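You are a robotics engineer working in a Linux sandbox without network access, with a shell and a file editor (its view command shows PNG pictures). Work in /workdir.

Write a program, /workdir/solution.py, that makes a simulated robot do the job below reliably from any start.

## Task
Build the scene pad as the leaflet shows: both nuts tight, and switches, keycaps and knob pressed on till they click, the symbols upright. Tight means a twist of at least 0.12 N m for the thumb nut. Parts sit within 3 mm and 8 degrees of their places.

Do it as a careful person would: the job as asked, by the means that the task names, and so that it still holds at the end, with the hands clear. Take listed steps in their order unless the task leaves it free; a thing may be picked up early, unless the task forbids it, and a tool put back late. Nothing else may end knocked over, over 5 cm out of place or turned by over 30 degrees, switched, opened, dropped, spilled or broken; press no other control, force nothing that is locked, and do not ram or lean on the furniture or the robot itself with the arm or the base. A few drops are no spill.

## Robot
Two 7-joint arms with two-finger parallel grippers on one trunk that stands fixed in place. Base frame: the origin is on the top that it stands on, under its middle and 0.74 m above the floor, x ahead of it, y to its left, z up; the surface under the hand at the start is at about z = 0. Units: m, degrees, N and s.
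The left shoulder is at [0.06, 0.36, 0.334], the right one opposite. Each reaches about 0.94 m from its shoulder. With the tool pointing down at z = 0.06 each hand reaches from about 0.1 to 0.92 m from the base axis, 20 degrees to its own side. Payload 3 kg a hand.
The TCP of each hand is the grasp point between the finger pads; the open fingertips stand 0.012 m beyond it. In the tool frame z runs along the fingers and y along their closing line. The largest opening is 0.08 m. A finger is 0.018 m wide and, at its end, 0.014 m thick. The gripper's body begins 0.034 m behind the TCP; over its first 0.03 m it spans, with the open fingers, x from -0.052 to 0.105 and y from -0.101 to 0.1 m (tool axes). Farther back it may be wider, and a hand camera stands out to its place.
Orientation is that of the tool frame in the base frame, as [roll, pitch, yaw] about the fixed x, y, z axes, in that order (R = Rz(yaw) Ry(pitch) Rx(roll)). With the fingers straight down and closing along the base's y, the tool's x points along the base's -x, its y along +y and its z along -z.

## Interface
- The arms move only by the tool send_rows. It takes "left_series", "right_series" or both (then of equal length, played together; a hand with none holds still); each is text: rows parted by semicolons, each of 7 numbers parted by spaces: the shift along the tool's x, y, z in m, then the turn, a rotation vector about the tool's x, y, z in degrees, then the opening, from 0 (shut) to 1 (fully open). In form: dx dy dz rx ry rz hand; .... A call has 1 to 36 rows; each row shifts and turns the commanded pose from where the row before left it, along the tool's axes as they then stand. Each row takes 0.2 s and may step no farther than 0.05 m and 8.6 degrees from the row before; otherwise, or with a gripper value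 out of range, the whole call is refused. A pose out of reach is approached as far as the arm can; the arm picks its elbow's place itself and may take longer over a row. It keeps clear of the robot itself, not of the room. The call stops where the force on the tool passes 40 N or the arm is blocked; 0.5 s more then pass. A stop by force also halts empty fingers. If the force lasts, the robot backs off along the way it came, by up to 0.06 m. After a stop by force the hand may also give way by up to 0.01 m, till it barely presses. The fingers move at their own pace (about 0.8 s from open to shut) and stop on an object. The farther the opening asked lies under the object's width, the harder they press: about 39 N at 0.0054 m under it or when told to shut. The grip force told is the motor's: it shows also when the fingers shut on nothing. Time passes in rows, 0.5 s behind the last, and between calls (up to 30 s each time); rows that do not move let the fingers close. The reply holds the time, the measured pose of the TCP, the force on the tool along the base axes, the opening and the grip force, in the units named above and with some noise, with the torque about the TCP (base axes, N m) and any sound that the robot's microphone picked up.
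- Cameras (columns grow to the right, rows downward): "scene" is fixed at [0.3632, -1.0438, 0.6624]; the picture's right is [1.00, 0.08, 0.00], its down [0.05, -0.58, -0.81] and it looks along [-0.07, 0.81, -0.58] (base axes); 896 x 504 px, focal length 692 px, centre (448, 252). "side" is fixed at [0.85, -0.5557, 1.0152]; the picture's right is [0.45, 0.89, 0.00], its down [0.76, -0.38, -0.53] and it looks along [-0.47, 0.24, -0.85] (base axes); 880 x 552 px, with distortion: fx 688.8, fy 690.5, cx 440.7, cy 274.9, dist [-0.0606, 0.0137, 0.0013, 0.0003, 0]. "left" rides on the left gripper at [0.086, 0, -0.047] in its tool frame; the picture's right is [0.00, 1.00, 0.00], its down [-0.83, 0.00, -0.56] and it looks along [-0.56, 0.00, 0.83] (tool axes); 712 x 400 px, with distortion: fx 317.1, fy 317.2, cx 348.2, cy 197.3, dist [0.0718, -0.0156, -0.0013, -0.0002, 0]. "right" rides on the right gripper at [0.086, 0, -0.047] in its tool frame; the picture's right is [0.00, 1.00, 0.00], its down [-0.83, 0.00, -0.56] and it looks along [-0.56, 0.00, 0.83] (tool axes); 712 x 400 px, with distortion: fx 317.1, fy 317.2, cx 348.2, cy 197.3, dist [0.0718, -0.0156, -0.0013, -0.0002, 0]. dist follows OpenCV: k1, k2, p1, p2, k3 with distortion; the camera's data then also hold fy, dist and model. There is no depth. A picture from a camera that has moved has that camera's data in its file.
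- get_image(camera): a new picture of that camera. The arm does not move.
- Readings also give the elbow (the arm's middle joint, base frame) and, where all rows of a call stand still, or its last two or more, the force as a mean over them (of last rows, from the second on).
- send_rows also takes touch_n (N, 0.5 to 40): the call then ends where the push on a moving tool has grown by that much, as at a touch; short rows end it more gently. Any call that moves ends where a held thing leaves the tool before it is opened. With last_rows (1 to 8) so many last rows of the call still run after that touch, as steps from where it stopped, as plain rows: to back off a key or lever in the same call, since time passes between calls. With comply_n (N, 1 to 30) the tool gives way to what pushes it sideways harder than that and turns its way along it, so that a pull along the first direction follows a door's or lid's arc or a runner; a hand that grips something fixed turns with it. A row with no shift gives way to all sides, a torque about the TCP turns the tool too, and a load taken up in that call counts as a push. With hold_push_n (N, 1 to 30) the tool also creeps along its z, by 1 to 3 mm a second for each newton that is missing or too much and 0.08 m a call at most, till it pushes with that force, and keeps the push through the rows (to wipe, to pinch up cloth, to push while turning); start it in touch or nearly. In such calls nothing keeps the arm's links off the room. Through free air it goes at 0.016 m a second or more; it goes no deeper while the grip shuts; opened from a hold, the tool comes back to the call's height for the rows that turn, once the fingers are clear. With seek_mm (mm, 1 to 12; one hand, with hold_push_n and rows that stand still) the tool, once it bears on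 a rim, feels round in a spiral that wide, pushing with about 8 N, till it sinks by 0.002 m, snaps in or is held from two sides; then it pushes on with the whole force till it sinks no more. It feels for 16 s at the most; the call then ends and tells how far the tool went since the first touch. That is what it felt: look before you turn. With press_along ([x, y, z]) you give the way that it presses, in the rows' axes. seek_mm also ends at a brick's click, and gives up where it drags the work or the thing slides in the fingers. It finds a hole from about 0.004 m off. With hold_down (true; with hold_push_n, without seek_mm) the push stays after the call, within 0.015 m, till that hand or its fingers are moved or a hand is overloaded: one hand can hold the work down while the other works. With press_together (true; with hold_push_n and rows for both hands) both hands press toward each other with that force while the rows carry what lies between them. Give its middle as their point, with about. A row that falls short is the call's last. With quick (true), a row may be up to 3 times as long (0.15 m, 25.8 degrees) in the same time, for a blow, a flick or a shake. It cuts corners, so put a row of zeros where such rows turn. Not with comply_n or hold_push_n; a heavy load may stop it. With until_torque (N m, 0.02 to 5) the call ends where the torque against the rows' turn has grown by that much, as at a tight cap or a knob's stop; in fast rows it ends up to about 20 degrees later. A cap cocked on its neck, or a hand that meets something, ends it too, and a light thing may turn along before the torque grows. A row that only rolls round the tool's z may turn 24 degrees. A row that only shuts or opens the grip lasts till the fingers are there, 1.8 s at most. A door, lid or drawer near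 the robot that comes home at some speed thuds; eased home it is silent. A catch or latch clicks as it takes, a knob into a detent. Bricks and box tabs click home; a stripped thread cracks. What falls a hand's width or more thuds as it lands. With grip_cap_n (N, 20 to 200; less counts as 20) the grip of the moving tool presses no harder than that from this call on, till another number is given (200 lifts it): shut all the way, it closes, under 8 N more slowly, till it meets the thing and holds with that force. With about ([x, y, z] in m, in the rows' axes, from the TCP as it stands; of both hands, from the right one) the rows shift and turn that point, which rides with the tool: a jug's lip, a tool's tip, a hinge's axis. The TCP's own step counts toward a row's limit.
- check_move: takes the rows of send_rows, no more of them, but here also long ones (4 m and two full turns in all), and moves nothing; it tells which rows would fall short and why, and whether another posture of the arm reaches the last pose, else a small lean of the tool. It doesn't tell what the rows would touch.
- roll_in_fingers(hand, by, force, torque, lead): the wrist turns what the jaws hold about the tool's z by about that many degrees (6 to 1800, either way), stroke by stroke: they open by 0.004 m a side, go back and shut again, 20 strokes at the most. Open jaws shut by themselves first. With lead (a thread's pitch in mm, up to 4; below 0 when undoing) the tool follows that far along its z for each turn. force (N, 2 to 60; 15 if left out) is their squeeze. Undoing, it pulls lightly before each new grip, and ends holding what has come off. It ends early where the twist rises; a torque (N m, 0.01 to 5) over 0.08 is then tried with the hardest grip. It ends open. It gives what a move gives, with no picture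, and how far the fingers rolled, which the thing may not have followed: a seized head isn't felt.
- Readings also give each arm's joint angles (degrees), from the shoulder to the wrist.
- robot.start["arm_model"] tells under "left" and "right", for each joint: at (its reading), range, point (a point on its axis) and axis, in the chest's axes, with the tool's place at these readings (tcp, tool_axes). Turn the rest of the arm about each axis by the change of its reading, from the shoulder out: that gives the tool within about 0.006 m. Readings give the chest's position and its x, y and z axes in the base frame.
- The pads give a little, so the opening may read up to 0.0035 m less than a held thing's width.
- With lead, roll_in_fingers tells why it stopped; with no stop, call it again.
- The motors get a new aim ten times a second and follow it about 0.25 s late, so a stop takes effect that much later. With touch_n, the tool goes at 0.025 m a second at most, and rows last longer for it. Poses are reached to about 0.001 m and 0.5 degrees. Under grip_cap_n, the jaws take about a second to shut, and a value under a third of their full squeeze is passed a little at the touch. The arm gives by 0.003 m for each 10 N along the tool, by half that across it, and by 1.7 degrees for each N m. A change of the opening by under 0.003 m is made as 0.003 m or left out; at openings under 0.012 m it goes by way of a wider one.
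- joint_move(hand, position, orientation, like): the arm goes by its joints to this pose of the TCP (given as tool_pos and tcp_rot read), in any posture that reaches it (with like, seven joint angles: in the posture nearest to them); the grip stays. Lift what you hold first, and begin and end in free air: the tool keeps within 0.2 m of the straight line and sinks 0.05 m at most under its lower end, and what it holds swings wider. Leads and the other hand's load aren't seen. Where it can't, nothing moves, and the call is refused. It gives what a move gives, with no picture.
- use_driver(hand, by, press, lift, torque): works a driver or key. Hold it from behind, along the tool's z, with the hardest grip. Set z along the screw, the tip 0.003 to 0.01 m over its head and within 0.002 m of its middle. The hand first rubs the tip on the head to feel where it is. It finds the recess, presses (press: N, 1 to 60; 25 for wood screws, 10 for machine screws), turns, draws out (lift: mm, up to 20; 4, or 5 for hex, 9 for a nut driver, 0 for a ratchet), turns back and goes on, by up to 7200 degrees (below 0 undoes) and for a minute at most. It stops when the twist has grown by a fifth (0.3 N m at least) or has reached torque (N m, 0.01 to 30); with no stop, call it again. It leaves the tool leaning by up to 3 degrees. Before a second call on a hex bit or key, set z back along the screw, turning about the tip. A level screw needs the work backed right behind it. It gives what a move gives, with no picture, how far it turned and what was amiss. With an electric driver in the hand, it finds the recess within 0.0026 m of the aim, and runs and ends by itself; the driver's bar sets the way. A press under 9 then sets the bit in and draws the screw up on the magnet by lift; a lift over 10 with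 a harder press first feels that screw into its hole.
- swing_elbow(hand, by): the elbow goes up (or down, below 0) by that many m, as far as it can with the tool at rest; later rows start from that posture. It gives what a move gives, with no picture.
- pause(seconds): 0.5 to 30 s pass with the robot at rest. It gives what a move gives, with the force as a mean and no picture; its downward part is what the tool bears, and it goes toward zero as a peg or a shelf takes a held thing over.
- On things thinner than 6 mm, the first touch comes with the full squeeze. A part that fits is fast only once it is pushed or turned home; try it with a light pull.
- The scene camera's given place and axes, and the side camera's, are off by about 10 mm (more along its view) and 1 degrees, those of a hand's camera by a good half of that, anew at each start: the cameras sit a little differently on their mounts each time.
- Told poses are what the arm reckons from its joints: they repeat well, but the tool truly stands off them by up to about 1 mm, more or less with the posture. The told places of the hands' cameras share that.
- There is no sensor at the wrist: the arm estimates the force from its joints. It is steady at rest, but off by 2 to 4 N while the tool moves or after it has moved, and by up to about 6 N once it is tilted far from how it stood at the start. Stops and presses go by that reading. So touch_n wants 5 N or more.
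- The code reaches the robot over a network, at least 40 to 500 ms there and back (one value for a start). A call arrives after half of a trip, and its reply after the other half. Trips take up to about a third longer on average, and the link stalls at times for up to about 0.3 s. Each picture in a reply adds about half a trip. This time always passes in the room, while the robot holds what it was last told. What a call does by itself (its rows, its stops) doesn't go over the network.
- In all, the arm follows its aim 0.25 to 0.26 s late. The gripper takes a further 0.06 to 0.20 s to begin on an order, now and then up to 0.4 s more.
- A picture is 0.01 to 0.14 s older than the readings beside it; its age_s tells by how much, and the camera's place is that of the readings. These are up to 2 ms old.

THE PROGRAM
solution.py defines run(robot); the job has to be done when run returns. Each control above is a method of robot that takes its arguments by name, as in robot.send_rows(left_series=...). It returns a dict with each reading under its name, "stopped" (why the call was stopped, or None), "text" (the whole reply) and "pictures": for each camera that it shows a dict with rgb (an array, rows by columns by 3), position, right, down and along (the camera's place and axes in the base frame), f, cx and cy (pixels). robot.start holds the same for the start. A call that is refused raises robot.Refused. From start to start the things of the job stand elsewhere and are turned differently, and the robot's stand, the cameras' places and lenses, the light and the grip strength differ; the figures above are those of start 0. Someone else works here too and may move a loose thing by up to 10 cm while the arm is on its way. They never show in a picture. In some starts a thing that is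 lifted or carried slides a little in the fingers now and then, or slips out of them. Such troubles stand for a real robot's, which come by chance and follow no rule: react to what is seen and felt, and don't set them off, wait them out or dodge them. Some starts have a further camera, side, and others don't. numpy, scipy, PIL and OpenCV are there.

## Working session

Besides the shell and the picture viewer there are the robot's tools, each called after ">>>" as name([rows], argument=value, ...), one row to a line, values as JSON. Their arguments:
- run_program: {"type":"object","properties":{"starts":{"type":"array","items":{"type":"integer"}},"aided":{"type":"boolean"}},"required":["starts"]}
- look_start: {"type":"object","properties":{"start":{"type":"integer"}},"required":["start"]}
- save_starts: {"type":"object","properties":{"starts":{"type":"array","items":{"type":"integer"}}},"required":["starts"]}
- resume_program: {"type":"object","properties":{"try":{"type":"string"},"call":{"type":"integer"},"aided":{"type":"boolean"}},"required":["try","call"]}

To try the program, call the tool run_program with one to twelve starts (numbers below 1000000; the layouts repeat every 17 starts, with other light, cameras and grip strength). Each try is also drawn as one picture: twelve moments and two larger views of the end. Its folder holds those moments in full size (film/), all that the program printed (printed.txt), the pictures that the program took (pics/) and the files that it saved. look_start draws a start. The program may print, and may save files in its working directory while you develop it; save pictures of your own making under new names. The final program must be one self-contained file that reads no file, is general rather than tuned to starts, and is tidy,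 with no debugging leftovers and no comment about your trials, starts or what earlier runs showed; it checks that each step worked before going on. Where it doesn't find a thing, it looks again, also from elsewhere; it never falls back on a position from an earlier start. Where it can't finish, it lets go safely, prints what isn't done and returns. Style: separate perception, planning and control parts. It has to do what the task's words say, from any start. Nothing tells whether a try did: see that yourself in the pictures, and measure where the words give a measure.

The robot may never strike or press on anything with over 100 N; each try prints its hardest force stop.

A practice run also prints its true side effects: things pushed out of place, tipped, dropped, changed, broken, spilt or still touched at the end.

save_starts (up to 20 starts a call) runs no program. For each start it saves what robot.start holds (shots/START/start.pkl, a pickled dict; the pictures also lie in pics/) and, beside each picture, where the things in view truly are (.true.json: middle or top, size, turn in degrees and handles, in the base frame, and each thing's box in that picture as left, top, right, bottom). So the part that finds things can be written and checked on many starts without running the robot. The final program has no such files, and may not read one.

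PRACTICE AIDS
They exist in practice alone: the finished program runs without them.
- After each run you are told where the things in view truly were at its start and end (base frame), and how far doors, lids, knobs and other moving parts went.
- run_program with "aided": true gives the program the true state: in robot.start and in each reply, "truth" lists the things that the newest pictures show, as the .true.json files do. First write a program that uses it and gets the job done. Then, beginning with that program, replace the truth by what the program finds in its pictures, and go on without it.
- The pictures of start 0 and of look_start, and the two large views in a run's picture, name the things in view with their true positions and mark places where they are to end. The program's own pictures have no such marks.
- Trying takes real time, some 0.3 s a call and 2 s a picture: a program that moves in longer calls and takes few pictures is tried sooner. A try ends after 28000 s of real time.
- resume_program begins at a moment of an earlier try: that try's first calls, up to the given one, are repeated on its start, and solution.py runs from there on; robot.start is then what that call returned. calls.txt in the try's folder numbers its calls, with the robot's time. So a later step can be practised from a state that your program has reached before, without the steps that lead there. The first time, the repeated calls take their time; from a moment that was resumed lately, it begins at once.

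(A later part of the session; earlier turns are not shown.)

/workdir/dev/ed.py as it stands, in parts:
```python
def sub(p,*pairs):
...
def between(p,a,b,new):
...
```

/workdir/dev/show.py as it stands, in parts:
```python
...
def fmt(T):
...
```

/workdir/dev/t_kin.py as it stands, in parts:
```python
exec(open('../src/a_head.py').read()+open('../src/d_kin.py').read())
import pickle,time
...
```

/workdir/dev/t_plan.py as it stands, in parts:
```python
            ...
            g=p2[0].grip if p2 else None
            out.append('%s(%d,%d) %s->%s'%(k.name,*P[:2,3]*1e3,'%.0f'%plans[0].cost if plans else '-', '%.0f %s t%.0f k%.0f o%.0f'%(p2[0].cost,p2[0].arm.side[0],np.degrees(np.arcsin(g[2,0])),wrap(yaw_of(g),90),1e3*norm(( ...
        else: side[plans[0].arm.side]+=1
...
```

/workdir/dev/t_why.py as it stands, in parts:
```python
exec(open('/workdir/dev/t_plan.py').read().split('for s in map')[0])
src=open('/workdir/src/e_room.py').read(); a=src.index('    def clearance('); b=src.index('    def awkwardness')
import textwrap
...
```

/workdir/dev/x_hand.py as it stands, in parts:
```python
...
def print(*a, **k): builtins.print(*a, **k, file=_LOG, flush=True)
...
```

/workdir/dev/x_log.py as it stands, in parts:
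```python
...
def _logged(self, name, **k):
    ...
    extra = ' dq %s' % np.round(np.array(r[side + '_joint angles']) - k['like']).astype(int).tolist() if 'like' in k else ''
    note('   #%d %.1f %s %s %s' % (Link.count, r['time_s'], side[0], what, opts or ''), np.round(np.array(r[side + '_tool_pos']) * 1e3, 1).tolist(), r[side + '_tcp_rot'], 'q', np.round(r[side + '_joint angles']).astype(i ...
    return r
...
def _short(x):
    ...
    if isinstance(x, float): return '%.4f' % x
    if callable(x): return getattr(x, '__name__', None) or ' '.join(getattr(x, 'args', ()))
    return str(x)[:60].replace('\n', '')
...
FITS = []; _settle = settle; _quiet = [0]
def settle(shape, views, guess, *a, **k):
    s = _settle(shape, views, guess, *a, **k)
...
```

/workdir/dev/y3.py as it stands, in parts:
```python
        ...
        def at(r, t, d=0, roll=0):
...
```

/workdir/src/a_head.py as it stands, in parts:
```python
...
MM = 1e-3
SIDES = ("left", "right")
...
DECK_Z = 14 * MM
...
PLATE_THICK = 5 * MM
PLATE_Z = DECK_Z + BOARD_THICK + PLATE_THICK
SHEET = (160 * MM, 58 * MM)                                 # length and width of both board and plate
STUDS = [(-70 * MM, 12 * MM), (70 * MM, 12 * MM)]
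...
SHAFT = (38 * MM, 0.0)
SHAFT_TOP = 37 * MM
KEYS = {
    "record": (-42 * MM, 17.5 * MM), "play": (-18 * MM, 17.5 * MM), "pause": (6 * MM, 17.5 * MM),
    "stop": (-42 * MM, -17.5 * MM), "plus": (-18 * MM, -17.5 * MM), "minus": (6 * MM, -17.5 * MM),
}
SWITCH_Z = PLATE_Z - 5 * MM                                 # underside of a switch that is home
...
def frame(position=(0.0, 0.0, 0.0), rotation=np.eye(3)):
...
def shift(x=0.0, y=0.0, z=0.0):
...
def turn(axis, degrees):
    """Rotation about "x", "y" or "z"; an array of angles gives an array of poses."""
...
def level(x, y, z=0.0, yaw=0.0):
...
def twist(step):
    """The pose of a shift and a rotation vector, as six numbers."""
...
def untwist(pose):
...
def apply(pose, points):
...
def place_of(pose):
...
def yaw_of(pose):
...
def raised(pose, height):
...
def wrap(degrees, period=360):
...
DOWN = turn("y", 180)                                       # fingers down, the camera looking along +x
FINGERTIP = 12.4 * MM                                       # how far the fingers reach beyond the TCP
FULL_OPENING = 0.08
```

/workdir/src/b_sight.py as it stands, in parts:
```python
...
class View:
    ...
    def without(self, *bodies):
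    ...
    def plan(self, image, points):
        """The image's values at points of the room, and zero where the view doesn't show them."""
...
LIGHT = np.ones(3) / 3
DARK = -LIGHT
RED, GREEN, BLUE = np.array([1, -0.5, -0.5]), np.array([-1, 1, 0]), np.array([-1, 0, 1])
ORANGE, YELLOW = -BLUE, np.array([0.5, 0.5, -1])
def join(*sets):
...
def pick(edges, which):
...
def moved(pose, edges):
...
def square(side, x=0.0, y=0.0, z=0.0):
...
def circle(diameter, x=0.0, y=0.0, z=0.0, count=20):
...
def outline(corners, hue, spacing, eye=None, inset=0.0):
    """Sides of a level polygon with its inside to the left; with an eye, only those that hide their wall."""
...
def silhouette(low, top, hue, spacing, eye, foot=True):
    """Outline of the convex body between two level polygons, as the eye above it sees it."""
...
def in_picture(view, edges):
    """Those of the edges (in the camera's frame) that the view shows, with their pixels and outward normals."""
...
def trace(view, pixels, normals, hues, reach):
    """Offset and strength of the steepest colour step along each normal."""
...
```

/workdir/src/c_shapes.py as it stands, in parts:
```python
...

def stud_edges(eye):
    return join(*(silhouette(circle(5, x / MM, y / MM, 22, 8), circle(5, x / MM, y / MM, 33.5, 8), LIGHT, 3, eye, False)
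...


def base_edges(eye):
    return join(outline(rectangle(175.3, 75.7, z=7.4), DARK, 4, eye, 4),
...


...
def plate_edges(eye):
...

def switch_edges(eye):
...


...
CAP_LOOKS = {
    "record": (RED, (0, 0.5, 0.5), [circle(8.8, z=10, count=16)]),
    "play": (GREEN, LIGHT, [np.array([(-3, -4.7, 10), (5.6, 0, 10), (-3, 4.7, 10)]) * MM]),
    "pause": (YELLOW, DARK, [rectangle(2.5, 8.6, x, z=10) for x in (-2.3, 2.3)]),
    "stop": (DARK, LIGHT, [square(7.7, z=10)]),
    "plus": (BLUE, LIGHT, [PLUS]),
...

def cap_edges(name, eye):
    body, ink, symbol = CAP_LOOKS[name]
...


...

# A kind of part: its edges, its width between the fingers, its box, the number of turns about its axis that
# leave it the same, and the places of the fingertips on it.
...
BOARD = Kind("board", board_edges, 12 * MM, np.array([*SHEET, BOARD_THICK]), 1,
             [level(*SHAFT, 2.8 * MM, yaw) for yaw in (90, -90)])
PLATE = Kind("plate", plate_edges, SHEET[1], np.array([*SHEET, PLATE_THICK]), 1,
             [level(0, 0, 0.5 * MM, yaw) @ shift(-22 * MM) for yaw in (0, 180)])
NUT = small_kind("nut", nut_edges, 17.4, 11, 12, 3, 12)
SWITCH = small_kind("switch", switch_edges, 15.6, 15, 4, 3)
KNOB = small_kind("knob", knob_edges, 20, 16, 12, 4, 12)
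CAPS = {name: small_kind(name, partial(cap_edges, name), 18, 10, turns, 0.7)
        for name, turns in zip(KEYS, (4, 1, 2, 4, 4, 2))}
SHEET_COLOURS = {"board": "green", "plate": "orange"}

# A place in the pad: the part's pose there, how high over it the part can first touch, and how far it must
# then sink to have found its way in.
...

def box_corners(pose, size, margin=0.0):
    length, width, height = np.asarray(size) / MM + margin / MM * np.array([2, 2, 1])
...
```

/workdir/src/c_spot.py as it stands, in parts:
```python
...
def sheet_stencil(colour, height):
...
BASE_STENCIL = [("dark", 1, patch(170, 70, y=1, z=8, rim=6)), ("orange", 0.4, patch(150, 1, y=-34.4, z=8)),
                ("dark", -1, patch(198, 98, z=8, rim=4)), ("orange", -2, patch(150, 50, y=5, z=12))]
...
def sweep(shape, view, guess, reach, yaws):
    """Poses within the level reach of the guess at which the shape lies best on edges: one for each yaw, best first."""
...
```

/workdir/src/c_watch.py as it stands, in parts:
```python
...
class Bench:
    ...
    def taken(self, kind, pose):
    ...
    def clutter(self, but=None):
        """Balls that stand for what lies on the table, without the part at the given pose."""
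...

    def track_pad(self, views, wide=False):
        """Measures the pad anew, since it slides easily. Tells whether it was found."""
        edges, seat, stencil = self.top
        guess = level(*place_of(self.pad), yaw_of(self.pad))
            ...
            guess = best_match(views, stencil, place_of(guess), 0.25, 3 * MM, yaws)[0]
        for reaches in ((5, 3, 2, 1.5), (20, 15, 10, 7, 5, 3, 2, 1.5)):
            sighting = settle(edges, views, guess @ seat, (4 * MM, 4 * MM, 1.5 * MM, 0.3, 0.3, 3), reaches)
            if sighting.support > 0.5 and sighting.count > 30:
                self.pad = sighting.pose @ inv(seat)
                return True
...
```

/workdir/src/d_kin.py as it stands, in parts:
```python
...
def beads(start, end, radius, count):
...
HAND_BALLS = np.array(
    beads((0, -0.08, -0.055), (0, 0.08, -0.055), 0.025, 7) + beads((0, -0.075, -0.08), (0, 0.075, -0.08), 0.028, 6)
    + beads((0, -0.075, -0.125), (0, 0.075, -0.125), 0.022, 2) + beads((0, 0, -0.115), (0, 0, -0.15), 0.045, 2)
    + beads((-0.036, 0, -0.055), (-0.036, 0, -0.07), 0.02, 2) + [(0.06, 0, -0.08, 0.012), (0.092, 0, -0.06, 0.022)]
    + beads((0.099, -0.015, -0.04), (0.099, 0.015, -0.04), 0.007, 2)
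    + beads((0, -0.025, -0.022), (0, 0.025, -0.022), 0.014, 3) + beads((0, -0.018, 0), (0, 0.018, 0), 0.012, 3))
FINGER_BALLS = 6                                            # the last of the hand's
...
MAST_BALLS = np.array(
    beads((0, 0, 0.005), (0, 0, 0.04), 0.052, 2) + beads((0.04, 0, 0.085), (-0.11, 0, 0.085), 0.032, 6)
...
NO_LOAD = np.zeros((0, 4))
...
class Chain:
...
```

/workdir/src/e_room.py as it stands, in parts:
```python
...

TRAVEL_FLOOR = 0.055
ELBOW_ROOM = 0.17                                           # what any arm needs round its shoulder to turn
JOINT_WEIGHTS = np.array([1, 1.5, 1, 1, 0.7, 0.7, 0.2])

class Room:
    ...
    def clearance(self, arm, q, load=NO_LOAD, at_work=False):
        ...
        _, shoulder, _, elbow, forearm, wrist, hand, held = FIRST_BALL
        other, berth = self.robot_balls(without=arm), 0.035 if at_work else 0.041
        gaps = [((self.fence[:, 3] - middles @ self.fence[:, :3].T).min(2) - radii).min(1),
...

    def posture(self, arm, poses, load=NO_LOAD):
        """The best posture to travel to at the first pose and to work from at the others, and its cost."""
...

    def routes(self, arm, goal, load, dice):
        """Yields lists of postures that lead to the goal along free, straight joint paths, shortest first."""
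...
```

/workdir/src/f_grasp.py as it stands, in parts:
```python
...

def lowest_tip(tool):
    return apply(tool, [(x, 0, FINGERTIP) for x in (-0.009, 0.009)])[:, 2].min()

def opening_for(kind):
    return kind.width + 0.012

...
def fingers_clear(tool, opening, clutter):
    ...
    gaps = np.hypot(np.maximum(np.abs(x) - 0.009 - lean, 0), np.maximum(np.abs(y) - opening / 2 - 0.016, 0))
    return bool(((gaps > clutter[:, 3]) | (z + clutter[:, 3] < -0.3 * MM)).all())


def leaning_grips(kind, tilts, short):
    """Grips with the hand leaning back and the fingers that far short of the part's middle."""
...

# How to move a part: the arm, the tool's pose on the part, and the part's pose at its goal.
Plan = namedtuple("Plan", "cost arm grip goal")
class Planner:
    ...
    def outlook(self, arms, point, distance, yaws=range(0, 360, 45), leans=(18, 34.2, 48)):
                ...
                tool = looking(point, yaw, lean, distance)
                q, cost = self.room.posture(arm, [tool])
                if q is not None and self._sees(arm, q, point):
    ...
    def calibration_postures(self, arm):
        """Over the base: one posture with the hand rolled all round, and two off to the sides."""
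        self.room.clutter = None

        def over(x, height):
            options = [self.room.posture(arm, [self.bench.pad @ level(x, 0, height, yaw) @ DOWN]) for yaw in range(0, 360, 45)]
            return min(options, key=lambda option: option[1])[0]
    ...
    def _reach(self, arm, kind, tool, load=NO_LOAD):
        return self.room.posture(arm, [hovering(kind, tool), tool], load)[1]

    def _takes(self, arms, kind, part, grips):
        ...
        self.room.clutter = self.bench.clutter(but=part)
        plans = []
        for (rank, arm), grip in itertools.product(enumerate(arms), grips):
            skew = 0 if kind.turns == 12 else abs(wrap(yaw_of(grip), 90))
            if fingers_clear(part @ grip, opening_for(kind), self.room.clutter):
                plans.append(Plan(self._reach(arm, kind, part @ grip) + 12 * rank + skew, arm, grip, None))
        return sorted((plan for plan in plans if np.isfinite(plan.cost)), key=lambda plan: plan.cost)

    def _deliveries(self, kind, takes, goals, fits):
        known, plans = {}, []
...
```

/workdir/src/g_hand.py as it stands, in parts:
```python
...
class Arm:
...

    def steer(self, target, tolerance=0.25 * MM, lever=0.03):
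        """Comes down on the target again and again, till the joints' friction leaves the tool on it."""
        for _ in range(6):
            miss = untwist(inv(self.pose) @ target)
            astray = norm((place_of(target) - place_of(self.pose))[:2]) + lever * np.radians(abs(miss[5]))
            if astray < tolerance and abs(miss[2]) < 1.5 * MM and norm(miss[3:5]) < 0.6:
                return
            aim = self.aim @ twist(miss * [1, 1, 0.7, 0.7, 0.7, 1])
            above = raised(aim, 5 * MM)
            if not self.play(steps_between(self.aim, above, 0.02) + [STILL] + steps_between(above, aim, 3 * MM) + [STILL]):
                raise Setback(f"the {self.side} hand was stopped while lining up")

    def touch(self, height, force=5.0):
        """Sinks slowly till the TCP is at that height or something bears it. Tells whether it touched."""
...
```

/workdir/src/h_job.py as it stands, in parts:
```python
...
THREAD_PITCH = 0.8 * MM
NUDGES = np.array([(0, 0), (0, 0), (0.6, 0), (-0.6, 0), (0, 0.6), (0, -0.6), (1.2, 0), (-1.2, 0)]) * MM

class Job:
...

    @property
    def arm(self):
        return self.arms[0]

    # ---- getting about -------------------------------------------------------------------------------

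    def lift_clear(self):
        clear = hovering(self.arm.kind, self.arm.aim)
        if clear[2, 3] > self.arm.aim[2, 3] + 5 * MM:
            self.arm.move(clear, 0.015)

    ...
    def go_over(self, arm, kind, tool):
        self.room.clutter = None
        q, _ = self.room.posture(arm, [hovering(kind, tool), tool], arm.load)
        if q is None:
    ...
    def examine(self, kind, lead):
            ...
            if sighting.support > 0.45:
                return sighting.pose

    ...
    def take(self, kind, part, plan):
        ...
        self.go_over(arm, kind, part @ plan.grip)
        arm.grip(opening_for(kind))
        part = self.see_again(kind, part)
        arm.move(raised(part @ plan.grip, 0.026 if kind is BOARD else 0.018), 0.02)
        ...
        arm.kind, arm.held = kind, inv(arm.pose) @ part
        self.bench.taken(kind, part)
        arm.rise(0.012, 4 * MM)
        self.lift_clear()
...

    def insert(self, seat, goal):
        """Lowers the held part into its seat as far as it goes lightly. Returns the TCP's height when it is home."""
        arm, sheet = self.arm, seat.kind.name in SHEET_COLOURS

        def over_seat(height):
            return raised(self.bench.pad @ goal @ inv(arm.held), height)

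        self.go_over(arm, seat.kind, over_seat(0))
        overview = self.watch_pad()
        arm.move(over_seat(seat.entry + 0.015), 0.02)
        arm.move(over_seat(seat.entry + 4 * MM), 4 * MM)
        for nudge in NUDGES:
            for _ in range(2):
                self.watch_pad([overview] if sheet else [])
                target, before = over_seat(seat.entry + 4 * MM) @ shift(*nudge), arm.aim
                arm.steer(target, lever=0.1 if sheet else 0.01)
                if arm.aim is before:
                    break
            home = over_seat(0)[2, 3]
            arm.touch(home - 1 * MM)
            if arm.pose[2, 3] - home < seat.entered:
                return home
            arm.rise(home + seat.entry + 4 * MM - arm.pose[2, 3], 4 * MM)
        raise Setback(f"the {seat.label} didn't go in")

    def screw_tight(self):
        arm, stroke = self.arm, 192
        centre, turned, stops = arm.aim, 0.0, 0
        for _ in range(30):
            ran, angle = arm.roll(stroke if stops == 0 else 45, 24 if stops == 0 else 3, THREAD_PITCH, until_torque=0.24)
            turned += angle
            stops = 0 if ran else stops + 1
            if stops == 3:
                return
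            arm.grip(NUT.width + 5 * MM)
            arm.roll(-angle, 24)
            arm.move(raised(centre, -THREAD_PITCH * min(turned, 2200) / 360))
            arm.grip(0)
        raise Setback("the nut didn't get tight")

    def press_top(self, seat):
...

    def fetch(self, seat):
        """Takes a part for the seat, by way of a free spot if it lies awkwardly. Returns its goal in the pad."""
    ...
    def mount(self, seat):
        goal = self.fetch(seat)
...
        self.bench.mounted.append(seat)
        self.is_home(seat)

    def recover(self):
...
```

View /workdir/tmp/a.png

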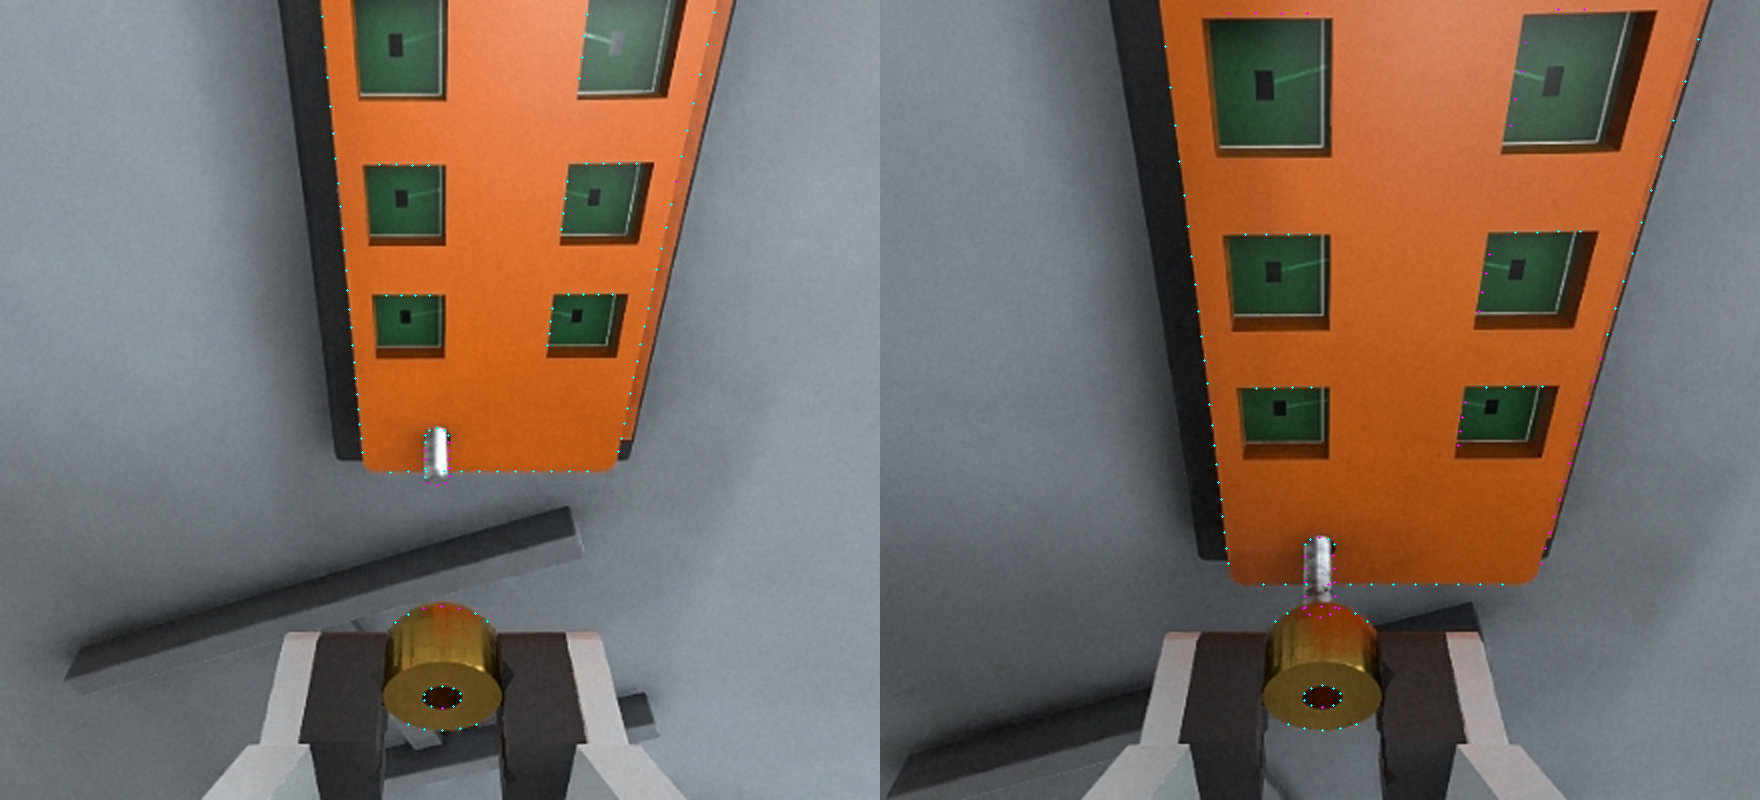

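```bash
cd /workdir; cat > tmp/v.py <<'E'
exec(open('/workdir/dev/t_fit.py').read())
V=load('027_start0'); F=pickle.load(open('/workdir/runs/027_start0/fits.pkl','rb'))
P=[f for f in F if f['shape']=='plate_edges' and f['who']=='track_pad']
G=P[0]['pose']
for f in P[:5]:
    k=f['views'][-1]; v=V[k]; g=[x for x in F if x['views']==[k] and x['shape']=='nut_edges']
    if g: v=v.without(box_corners(g[0]['pose'],NUT.size,MM))
    for sp in ((4*MM,4*MM,1.5*MM,.3,.3,3),(4*MM,4*MM,3*MM,2,2,3)):
        s=settle(plate_edges,[v],G,sp,(8,6,5,4,3,2,1.5)); print(k,fmt(s.pose),round(s.support,2),s.count,'cam',fmt(v.camera),v.info['pic'].get('age_s'))
v=V[44]; s=settle(plate_edges,[v],G,(4*MM,4*MM,3*MM,2,2,3),(8,6,5,4,3,2,1.5)); T=inv(v.camera)@s.pose; e=plate_edges(place_of(inv(T))); sh,px,n=in_picture(v,moved(T,e)); off,st=trace(v,px,n,e.hue[sh],3)
for a,p,o,g in list(zip(e.at[sh],px,off,st))[::2]: print('(%.0f %.0f %.0f) %.1f'%(*a*1e3,o),end='; ')
print({k:x for k,x in v.info['pic'].items() if k!='rgb'})
E
python tmp/v.py
```

```text
37 [300.38 -195.05 16.63 | 0.02 0.09 -44.87] 0.99 161 cam [378.92 -273.29 133.45 | 146.20 0.03 -135.16] 0.04
37 [300.38 -195.05 16.63 | 0.02 0.09 -44.87] 0.99 161 cam [378.92 -273.29 133.45 | 146.20 0.03 -135.16] 0.04
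42 [300.30 -195.17 16.68 | -0.09 -0.01 -44.90] 0.99 89 cam [322.04 -199.49 133.31 | 145.46 -0.21 -134.95] 0.04
42 [300.30 -195.16 16.69 | -0.19 -0.04 -44.89] 0.99 89 cam [322.04 -199.49 133.31 | 145.46 -0.21 -134.95] 0.04
43 [300.70 -195.58 17.50 | -0.10 -0.44 -44.97] 0.73 89 cam [322.14 -198.59 102.22 | 145.74 -0.49 -135.00] 0.023
43 [300.70 -195.58 17.54 | -0.15 -0.49 -44.96] 0.75 89 cam [322.14 -198.59 102.22 | 145.74 -0.49 -135.00] 0.023
44 [300.61 -195.61 17.71 | -0.05 -0.51 -45.02] 0.66 93 cam [322.02 -199.09 103.45 | 146.34 -0.30 -135.13] 0.021
44 [300.40 -195.27 17.44 | -1.70 -0.11 -44.90] 0.72 106 cam [322.02 -199.09 103.45 | 146.34 -0.30 -135.13] 0.021
45 [300.59 -195.55 17.66 | -0.04 -0.54 -45.07] 0.62 96 cam [321.92 -198.99 103.75 | 146.35 -0.31 -135.14] 0.043
45 [300.44 -195.32 17.54 | -0.71 -0.74 -45.07] 0.58 97 cam [321.92 -198.99 103.75 | 146.35 -0.31 -135.14] 0.043
(-74 -29 5) -1.7; (-66 -29 5) 0.1; (-58 -29 5) 0.1; (-50 -29 5) 0.4; (-42 -29 5) 0.3; (-34 -29 5) 0.1; (-26 -29 5) 0.0; (-18 -29 5) 0.1; (-10 -29 5) 0.0; (-2 -29 5) 0.1; (6 -29 5) -0.1; (10 29 5) -0.1; (2 29 5) 0.1; (-6 29 5) 0.0; (-14 29 5) 0.1; (-22 29 5) 0.3; (-30 29 5) 0.2; (-38 29 5) 0.3; (-46 29 5) 0.3; (-54 29 5) 0.4; (-62 29 5) 0.4; (-70 29 5) 0.5; (-80 23 5) 0.7; (-80 14 5) -0.1; (-80 6 5) -0.4; (-80 -2 5) -1.0; (-80 -10 5) -1.5; (-80 -19 5) -1.9; (-35 22 5) 0.1; (-35 16 5) -0.3; (-38 10 5) -0.2; (-43 10 5) -0.2; (-11 22 5) -0.0; (-11 16 5) -0.2; (-14 10 5) -0.2; (-19 10 5) -0.1; (13 22 5) 0.4; (13 16 5) 0.4; (10 10 5) -0.1; (5 10 5) -0.0; (-46 -10 5) -1.1; (-41 -10 5) -1.0; (-35 -13 5) -1.7; (-35 -19 5) -2.0; (-22 -10 5) -1.4; (-17 -10 5) -1.2; (-11 -13 5) -1.3; (-11 -19 5) -1.5; (2 -10 5) -1.7; (7 -10 5) -1.6; (13 -13 5) 0.0; (13 -19 5) 0.1; (-68 10 5) -0.7; (-69 15 5) -0.1; (-67 12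 5) -0.8; {'position': array([ 0.32 , -0.198,  0.102]), 'right': array([-0.708, -0.706,  0.004]), 'down': array([-0.585,  0.589,  0.558]), 'along': array([-0.396,  0.393, -0.83 ]), 'f': 317.1, 'cx': 348.2, 'cy': 197.3, 'fy': 317.2, 'dist': array([ 0.072, -0.016, -0.001, -0.   ,  0.   ]), 'model': 'radial', 'age_s': 0.021}
```

```bash
cd /workdir; python - <<'E'
exec(open('/workdir/dev/ed.py').read())
# ---------------- shapes
between('c_shapes.py','def stud_edges','def base_edges','')
between('c_shapes.py','def switch_edges','PLUS =','''def seated_nut_edges(eye):
    return join(silhouette(circle(17.35, z=2.2), circle(17.35, z=11), GREEN, 3, eye, False),
                outline(circle(5, z=12, count=10), BLUE, 3))


def switch_top_edges(eye):
    return join(outline(square(12.7, z=11.3), LIGHT, 1.5, inset=1), outline(square(6.7, z=11.5)[::-1], -RED, 1.5, eye, 0.6))


def switch_edges(eye):
    return join(switch_top_edges(eye), outline(square(15.6, z=4.9)[::-1], DARK, 1.5, eye, 1.5),
                outline(square(13.6, z=1.1)[::-1], LIGHT, 1.5, eye, 1.5))


def seated_switch_edges(eye):
    return join(switch_top_edges(eye), outline(square(15.6, z=5)[::-1], ORANGE, 1.5, eye, 1.5))


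''')
between('c_shapes.py','def cap_edges','# A kind of part','''def symbol_edges(name, eye):
    _, ink, symbol = CAP_LOOKS[name]
    return join(*(outline(corners, ink, 1.3, inset=0.5) for corners in symbol))


def cap_edges(name, eye):
    return join(silhouette(square(17.6), square(15.2, z=9.4), CAP_LOOKS[name][0], 1.5, eye), symbol_edges(name, eye))


def knob_edges(eye, hue=DARK):
    return silhouette(circle(20), circle(20, z=16), hue, 3, eye)


''')
sub('c_shapes.py','17.4, 11, 12, 3, 12','17.4, 11, 12, 4.5, 12')
between('c_shapes.py','# A place in the pad','def box_corners','''# A place in the pad: the part's edges and pose there, how high over it the part can first touch, and under
# which height it has found its way in.
Seat = namedtuple("Seat", "label kind edges pose entry entered")
SEATS = (
    [Seat("board", BOARD, board_edges, shift(z=DECK_Z), 20 * MM, 12 * MM),
     Seat("plate", PLATE, plate_edges, shift(z=PLATE_Z - PLATE_THICK), 18.4 * MM, 11 * MM)]
    + [Seat(f"{side} nut", NUT, seated_nut_edges, shift(*stud, PLATE_Z), 13.4 * MM, 7.5 * MM)
       for side, stud in zip(SIDES, STUDS)]
    + [Seat(f"{name} switch", SWITCH, seated_switch_edges, shift(*key, SWITCH_Z), 6 * MM, 3.6 * MM)
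       for name, key in KEYS.items()]
    + [Seat(f"{name} cap", CAPS[name], partial(symbol_edges, name), shift(*key, 27.1 * MM), 4 * MM, 4 * MM)
       for name, key in KEYS.items()]
    + [Seat("knob", KNOB, partial(knob_edges, hue=BLUE), shift(*SHAFT, 27 * MM), 10 * MM, 8 * MM)])


def unhidden(edges, eye, corners):
    """Those of the edges that no upright box with these corners hides from the eye."""
    ends = (np.array([corners.min(0), corners.max(0)])[:, None] - edges.at) / (eye - edges.at + 1e-9)
    return pick(edges, np.maximum(ends.min(0).max(1), 0) >= ends.max(0).min(1))


def built_edges(seats, eye):
    """The plate and the small parts on it, in the pad's frame."""
    shaft = box_corners(shift(*SHAFT), (6 * MM, 6 * MM, SHAFT_TOP))
    sets = []
    for seat in (seat for seat in seats[1:] if seat.kind is not NUT):
        edges = moved(seat.pose, seat.edges(eye - place_of(seat.pose)))
        if seat.kind is PLATE:                              # the base's stripe blurs the plate's front edge
            edges = unhidden(pick(edges, edges.at[:, 1] > MM - SHEET[1] / 2), eye, shaft)
        for other in seats[2:]:
            if other is not seat:
                edges = unhidden(edges, eye, box_corners(other.pose, other.kind.size, 0.3 * MM))
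        sets.append(edges)
    return join(*sets)


''')
between('c_watch.py','    @property\n    def top','    def track_pad','''    @property
    def top(self):
        """The edges and the stencil of the pad as far as it is built."""
        if len(self.mounted) >= 2:
            return partial(built_edges, self.mounted), sheet_stencil("orange", PLATE_Z / MM)
        if self.mounted:
            return covered_base_edges, sheet_stencil("green", DECK_Z / MM)
        return base_edges, BASE_STENCIL

''')
sub('c_watch.py','edges, seat, stencil = self.top','edges, stencil = self.top','views, guess @ seat,','views, guess,','sighting.pose @ inv(seat)','sighting.pose',
 'for reaches in ((5, 3, 2, 1.5), (20,','for reaches, needed in (((5, 3, 2, 1.5), 0.7), ((20,','3, 2, 1.5)):\n            sighting','3, 2, 1.5), 0.5)):\n            sighting','sighting.support > 0.5 and','sighting.support > needed and')
# ---------------- kinematics, room
sub('d_kin.py','+ beads((-0.036, 0, -0.055), (-0.036, 0, -0.07), 0.02, 2) + [','+ beads((-0.046, -0.012, -0.051), (-0.046, 0.012, -0.051), 0.008, 2) + [(-0.034, 0, -0.066, 0.019)]\n    + [')
between('e_room.py','    def posture(self','    def routes','''    def posture(self, arm, hover, work=None, load=NO_LOAD):
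        """The best posture to travel to at the hovering pose, from which the tool can go on to work; and its cost."""
        postures = arm.chain.postures(hover if work is None else work, 3.0)
        if not len(postures):
            return None, np.inf
        costs = self.awkwardness(arm, postures, load, work is not None)
        ways = 0.04 * np.abs(postures - arm.q).sum(1)
        best, lowest = None, np.inf
        for k in np.argsort(costs + ways)[:12:2]:
            if costs[k] + ways[k] >= lowest:
                break
            q = arm.chain.follow(postures[k], hover)
            cost = np.inf if q is None else max(costs[k], self.awkwardness(arm, q, load)[0]) + ways[k]
            if cost < lowest:
                best, lowest = q, cost
        return best, lowest

    def has_room(self, tool):
        """Whether any hand could work at this pose, whatever its arm's posture."""
        body = np.c_[apply(tool, HAND_BALLS[:, :3]), HAND_BALLS[:, 3]][None, :-FINGER_BALLS]
        return min(ball_gaps(body, MAST_BALLS)[0], *(ball_gaps(body, arm.chain.foot)[0] - BERTH for arm in self.arms),
                   ball_gaps(body, self.clutter)[0]) > 0

    def free_roll(self, arm):
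        """The range, in degrees about the tool's z from where it is, through which the last joint can turn freely."""
        rolls = np.arange(-330, 331, 6.0)
        postures = arm.q + np.outer(rolls, np.eye(7)[6]) * arm.chain.mirror[1, 1]
        free = (self.clearance(arm, postures, at_work=True) > -5 * MM) | (np.abs(rolls) < 20)
        stretch = np.cumsum(~free) == np.cumsum(~free)[len(rolls) // 2]
        rolls = rolls[stretch & free & (np.abs(postures[:, 6] - (arm.chain.low[6] + arm.chain.high[6]) / 2) < 100)]
        return (rolls[0], rolls[-1]) if len(rolls) > 5 else (-18, 18)

''')
sub('e_room.py','0.035 if at_work else 0.041','BERTH + (0.0 if at_work else 0.006)','TRAVEL_FLOOR = 0.055\n','TRAVEL_FLOOR = 0.055\nBERTH = 0.035                                               # the robot keeps its hands that far from itself\n')
sub('f_grasp.py','self.room.posture(arm, [tool])','self.room.posture(arm, tool)','self.room.posture(arm, [self.bench.pad @ level(x, 0, height, yaw) @ DOWN])','self.room.posture(arm, self.bench.pad @ level(x, 0, height, yaw) @ DOWN)',
 'self.room.posture(arm, [hovering(kind, tool), tool], load)','self.room.posture(arm, hovering(kind, tool), tool, load)',
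 '''def opening_for(kind):
    return kind.width + 0.012''','''def opening_for(kind, grip=np.eye(4)):
    """The opening that leaves room round the part, which may lie nearer to one finger."""
    return min(FULL_OPENING, kind.width + 0.012 + (0 if kind.name in SHEET_COLOURS else 2 * abs(inv(grip)[1, 3])))''')
between('f_grasp.py','def leaning_grips','# How to move a part','''def leaning_grips(kind, tilts, short, sweep):
    """Grips with the hand leaning back, the fingers that far short of the part's middle, and the part that far
    to one side, from where the closing finger sweeps it in."""
    if kind.name in SHEET_COLOURS:
        return [raised(grip, 0.009 * abs(np.sin(np.radians(tilt)))) @ turn("y", tilt) @ TIPS_TO_TOOL
                for grip in kind.grips for tilt in tilts if not short and not sweep]
    skews = (0, 15) if kind.turns == 12 else (0, -12, 12) if short else (0, -22, 22)
    yaws = range(0, 360, 3) if sweep else [yaw_of(grip) + skew for grip in kind.grips for skew in skews]
    tools = [turn("z", yaw) @ shift(np.sign(tilt) * short, side) @ turn("y", tilt) @ TIPS_TO_TOOL
             for yaw in yaws for tilt in tilts for side in {-sweep, sweep}]
    return [raised(tool, 0.7 * MM - lowest_tip(tool)) for tool in tools]


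# The leaning grips, the surest first: the tilts, how far short the fingers stay and how far they sweep.
LAST_RESORTS = [((0,), 0, 0), ((-12, 15), 0, 0), ((-19, 28), 0, 0), ((-6, -12), 5 * MM, 0), ((-25, 40), 0, 0),
                ((-6, -19, -25), 4 * MM, 0), ((-25,), 0, 26 * MM), ((-6, -12, -19), 8 * MM, 0),
                ((-25,), 4 * MM, 26 * MM), ((-25,), 7 * MM, 26 * MM)]

''')
between('f_grasp.py','        plans = []\n        for (rank, arm), grip in','    def _deliveries','''        obstacles = np.concatenate([self.room.clutter, MAST_BALLS] + [arm.chain.foot for arm in arms])
        grips = [grip for grip in grips if self.room.has_room(part @ grip)
                 and fingers_clear(part @ grip, opening_for(kind, grip), obstacles)]
        plans = []
        for (rank, arm), grip in itertools.product(enumerate(arms), grips[::1 + len(grips) // 40]):
            skew = 0 if kind.turns == 12 else min(25, abs(wrap(yaw_of(grip), 90)))
            plans.append(Plan(self._reach(arm, kind, part @ grip) + 12 * rank + skew, arm, grip, None))
        return sorted((plan for plan in plans if np.isfinite(plan.cost)), key=lambda plan: plan.cost)

''')
between('f_grasp.py','        plans = []\n        for tilts, short in',None,'''        plans = []
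        for rank, resort in enumerate(LAST_RESORTS):
            takes = self._takes(arms, kind, part, leaning_grips(kind, *resort))
            plans += [plan._replace(cost=plan.cost + 4 * rank) for plan in self.aside(kind, takes[:4], part)]
            if any(plan.cost < EASY + 4 * rank for plan in plans):
                break
        return sorted(plans, key=lambda plan: plan.cost)
''')
sub('f_grasp.py','''    return bool(((gaps > clutter[:, 3]) | (z + clutter[:, 3] < -0.3 * MM)).all())''','''    return bool(((gaps > clutter[:, 3]) | (z + clutter[:, 3] < -0.3 * MM) | (z - clutter[:, 3] > 0.03)).all())''')
# ---------------- hand
between('g_hand.py','    def steer(','    def touch','''    def steer(self, target, tolerance=0.25 * MM, lever=0.03):
        """Comes down on the target again and again, till the joints' friction leaves the fingertips on it."""
        for attempt in range(6):
            miss = untwist(inv(self.pose) @ target)
            astray = norm((tips_of(target) - tips_of(self.pose))[:2]) + lever * np.radians(abs(miss[5]))
            if astray < tolerance * (1 + 0.15 * attempt) and abs(miss[2]) < 1.5 * MM and norm(miss[3:5]) < 0.9:
                return
            aim = self.aim @ twist(miss * (0.7 if attempt else 1.0))
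            above = raised(aim, 4 * MM)
            if not self.play(steps_between(self.aim, above, 0.02) + [STILL] + steps_between(above, aim, 2 * MM) + [STILL]):
                raise Setback(f"the {self.side} hand was stopped while lining up")

''')
sub('f_grasp.py','def lowest_tip(tool):','def tips_of(tool):\n    return apply(tool, (0, 0, FINGERTIP))\n\n\ndef lowest_tip(tool):')
# ---------------- job
sub('h_job.py','self.room.posture(arm, [hovering(kind, tool), tool], arm.load)','self.room.posture(arm, hovering(kind, tool), tool, arm.load)',
 '''        self.room.clutter = None
        q, _ = self.room.posture''','''        self.room.clutter = None
        q, _ = self.room.posture''',
 '''        arm.grip(opening_for(kind))
        part = self.see_again''','''        arm.grip(opening_for(kind, plan.grip))
        part = self.see_again''',
 '''            arm.grip(opening_for(kind))
            raise Setback(f"the fingers missed''','''            arm.grip(opening_for(kind, plan.grip))
            raise Setback(f"the fingers missed''',
 '''        self.bench.taken(kind, part)
''','''        if not sheet:
            arm.held[1, 3] = 0.0
        self.bench.taken(kind, part)
''',
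 'NUDGES = np.array([(0, 0), (0, 0), (0.6, 0), (-0.6, 0), (0, 0.6), (0, -0.6), (1.2, 0), (-1.2, 0)]) * MM',
 'NUDGES = np.array([(0, 0), (0, 0), (1, 0), (-1, 0), (0, 1), (0, -1), (2, 0), (-2, 0), (1, 1), (-1, -1), (1, -1), (-1, 1)]) * 0.5 * MM\nNUT_TRAVEL = 4.6 * MM')
between('h_job.py','    def insert(self','    def fetch(','''    def insert(self, seat, goal):
        """Lowers the held part into its seat as far as it goes lightly."""
        arm, sheet = self.arm, seat.kind.name in SHEET_COLOURS

        def over_seat(height):
            return raised(self.bench.pad @ goal @ inv(arm.held), height)

        self.go_over(arm, seat.kind, over_seat(0))
        overview = self.watch_pad()
        arm.move(over_seat(seat.entry + 0.015), 0.02)
        arm.move(over_seat(seat.entry + 3 * MM), 4 * MM)
        drift = np.zeros(3)
        for nudge in NUDGES:
            for _ in range(2):
                self.watch_pad([overview] if sheet else [])
                target, before = frame(-drift) @ over_seat(seat.entry + 3 * MM) @ shift(*nudge), arm.aim
                arm.steer(target, lever=0.1 if sheet else 0.01)
                if norm(place_of(arm.aim) - place_of(before)) < 1.5 * MM:
                    break
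            home, start = over_seat(0)[2, 3], arm.pose
            arm.touch(home - 1 * MM)
            if arm.pose[2, 3] - home < seat.entered:
                return
            drift = np.clip(tips_of(arm.pose) - tips_of(start), -0.5 * MM, 0.5 * MM) * [1, 1, 0]
            arm.rise(start[2, 3] - arm.pose[2, 3], 4 * MM)
        raise Setback(f"the {seat.label} didn't go in")

    def screw_tight(self):
        """Turns the nut between the fingers down its stud, stroke by stroke, till it resists."""
        arm = self.arm
        self.room.clutter = None
        (first, last), centre = self.room.free_roll(arm), arm.aim
        roll = turned = stops = 0
        while turned < 2 * 360 * NUT_TRAVEL / THREAD_PITCH and stops < 3:
            arm.grip(NUT.width + 5 * MM)
            arm.roll(first - roll, 24)
            arm.move(raised(centre, -min(NUT_TRAVEL, THREAD_PITCH * turned / 360)) @ turn("z", first))
            arm.grip(0)
            if abs(arm.gap - NUT.width) > 3 * MM:
                raise Setback("the nut isn't between the fingers")
            stroke, stride = (min(30, last - first), 2) if stops else (last - first, 24)
            ran, angle = arm.roll(stroke, stride, THREAD_PITCH, until_torque=0.24)
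            roll, turned, stops = first + angle, turned + angle, 0 if ran else stops + 1
        if stops < 3:
            raise Setback("the nut didn't get tight")

    def press_top(self, seat):
        """Presses a part that stands in its seat with the shut fingers, till it clicks."""
        arm = self.arm
        top = self.bench.pad @ seat.pose @ shift(z=seat.kind.size[2])
        top = top @ turn("z", round(yaw_of(inv(top) @ arm.pose @ DOWN) / 180) * 180) @ TIPS_TO_TOOL
        arm.rise(top[2, 3] + 0.012 - arm.pose[2, 3], 5 * MM)
        arm.grip(0)
        arm.steer(raised(top, 0.009), 0.6 * MM)
        arm.touch(top[2, 3] - MM)
        clicked, height = arm.press(37)
        return clicked, height - top[2, 3]

    def fasten(self, seat):
        """Makes the part, which the fingers hold in its seat, fast; the fingers let go of it in any case."""
        arm, kind = self.arm, seat.kind
        clicked = False
        try:
            if kind.name in SHEET_COLOURS:
                arm.press(9)
            elif kind is NUT:
                self.screw_tight()
            elif kind is not SWITCH:
                clicked = arm.press(37)[0]
        finally:
            self.release(0.012 if kind.name in SHEET_COLOURS else 5.5 * MM)
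        if not clicked and kind.name not in ("board", "plate", "nut"):
            self.press_top(seat)

    def is_home(self, seat):
        self.lift_clear()
        self.arm.grip(0.06)
        view = self.picture(self.arm)
        self.bench.track_pad([view.without(box_corners(self.bench.pad @ seat.pose, seat.kind.size, MM))])
        sighting = settle(seat.edges, [view], self.bench.pad @ seat.pose, (0.2 * MM, 0.2 * MM, 2 * MM, 1, 1, 2))
        return True

''')
sub('h_job.py','''        self.fasten(seat, self.insert(seat, goal))
        self.bench.mounted.append(seat)
        self.is_home(seat)''','''        self.insert(seat, goal)
        self.fasten(seat)
        self.is_home(seat)
        self.bench.mounted.append(seat)''')
E
sed -i "s/'gap %.1f' % (r\[side + '_finger_gap'\] \* 1e3)/'Mz %.2f gap %.1f' % (r[side + '_moment'][2], r[side + '_finger_gap'] * 1e3)/" dev/x_log.py
sed -i "s/' '.join(getattr(x, 'args', ()))/x.func.__name__ + ' ' + ' '.join(a for a in x.args if isinstance(a, str))/" dev/x_log.py
sed -i "s/(\.\.\.)//; s/1e3\*norm((g@shift(z=FINGERTIP))\[:2,3\])/1e3*norm(tips_of(g)[:2])/" dev/t_plan.py
(python dev/t_plan.py 1 2 5 6 > tmp/p1.txt 2>&1 & python dev/t_plan.py 9 10 14 15 > tmp/p2.txt 2>&1; wait); cat tmp/p1.txt tmp/p2.txt
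```

```text
1 13 {'left': 2, 'right': 9} minus(198,303) -->91 r t-6 k0 o5; knob(63,52) -->96 r t40 k-45 o0 8s
2 14 {'left': 11, 'right': 0} record(153,-262) -->98 l t-12 k-0 o8; play(324,-429) -->39 l t15 k-0 o0; plus(225,-484) -->51 r t28 k-0 o0 7s
5 14 {'left': 7, 'right': 0} nut(180,123) -->52 r t-0 k-30 o0; switch(199,-380) -->109 l t-12 k-12 o5; switch(352,-444) -->47 r t15 k0 o0; play(108,-483) -->NONE; pause(243,-407) -->65 l t-12 k0 o0; stop(245,-512) 164->67 r t15 k0 o0; plus(443,-495) 104->57 r t-0 k-0 o0 11s
6 14 {'left': 2, 'right': 0} nut(347,-540) -->54 r t-0 k0 o0; switch(203,-414) -->101 r t40 k-22 o0; switch(376,-432) -->61 r t-0 k-0 o0; switch(306,-518) -->45 r t15 k0 o0; switch(94,-468) -->NONE; switch(402,-535) -->52 r t-0 k0 o0; switch(456,-507) -->52 r t-0 k0 o0; record(240,-543) -->52 r t15 k-0 o0; play(158,-588) -->65 r t15 k0 o0; pause(331,-408) -->35 l t15 k-0 o0; plus(186,-295) -->128 l t-25 k-39 o26; minus(272,-418) 164->65 l t15 k-22 o0 14s
9 12 {'left': 10, 'right': 0} switch(57,-205) -->70 l t-12 k22 o0; switch(131,-264) -->106 l t-25 k3 o26 5s
10 14 {'left': 9, 'right': 0} nut(27,-161) 78->53 l t15 k-15 o0; switch(48,73) -->60 r t-19 k0 o0; switch(400,72) -->63 l t-0 k-22 o0; switch(131,-271) -->126 l t-25 k-12 o27; pause(238,-371) -->62 l t-12 k-0 o0 5s
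14 14 {'left': 9, 'right': 1} switch(75,-211) -->75 l t-19 k0 o0; stop(114,-255) -->105 l t-25 k-0 o26; plus(354,-468) -->62 r t-0 k0 o0; knob(261,-461) -->45 r t28 k30 o0 8s
15 14 {'left': 1, 'right': 10} nut(60,235) -->NONE; play(20,111) -->77 l t28 k0 o0; minus(97,7) -->100 l t-25 k0 o4 6s
```

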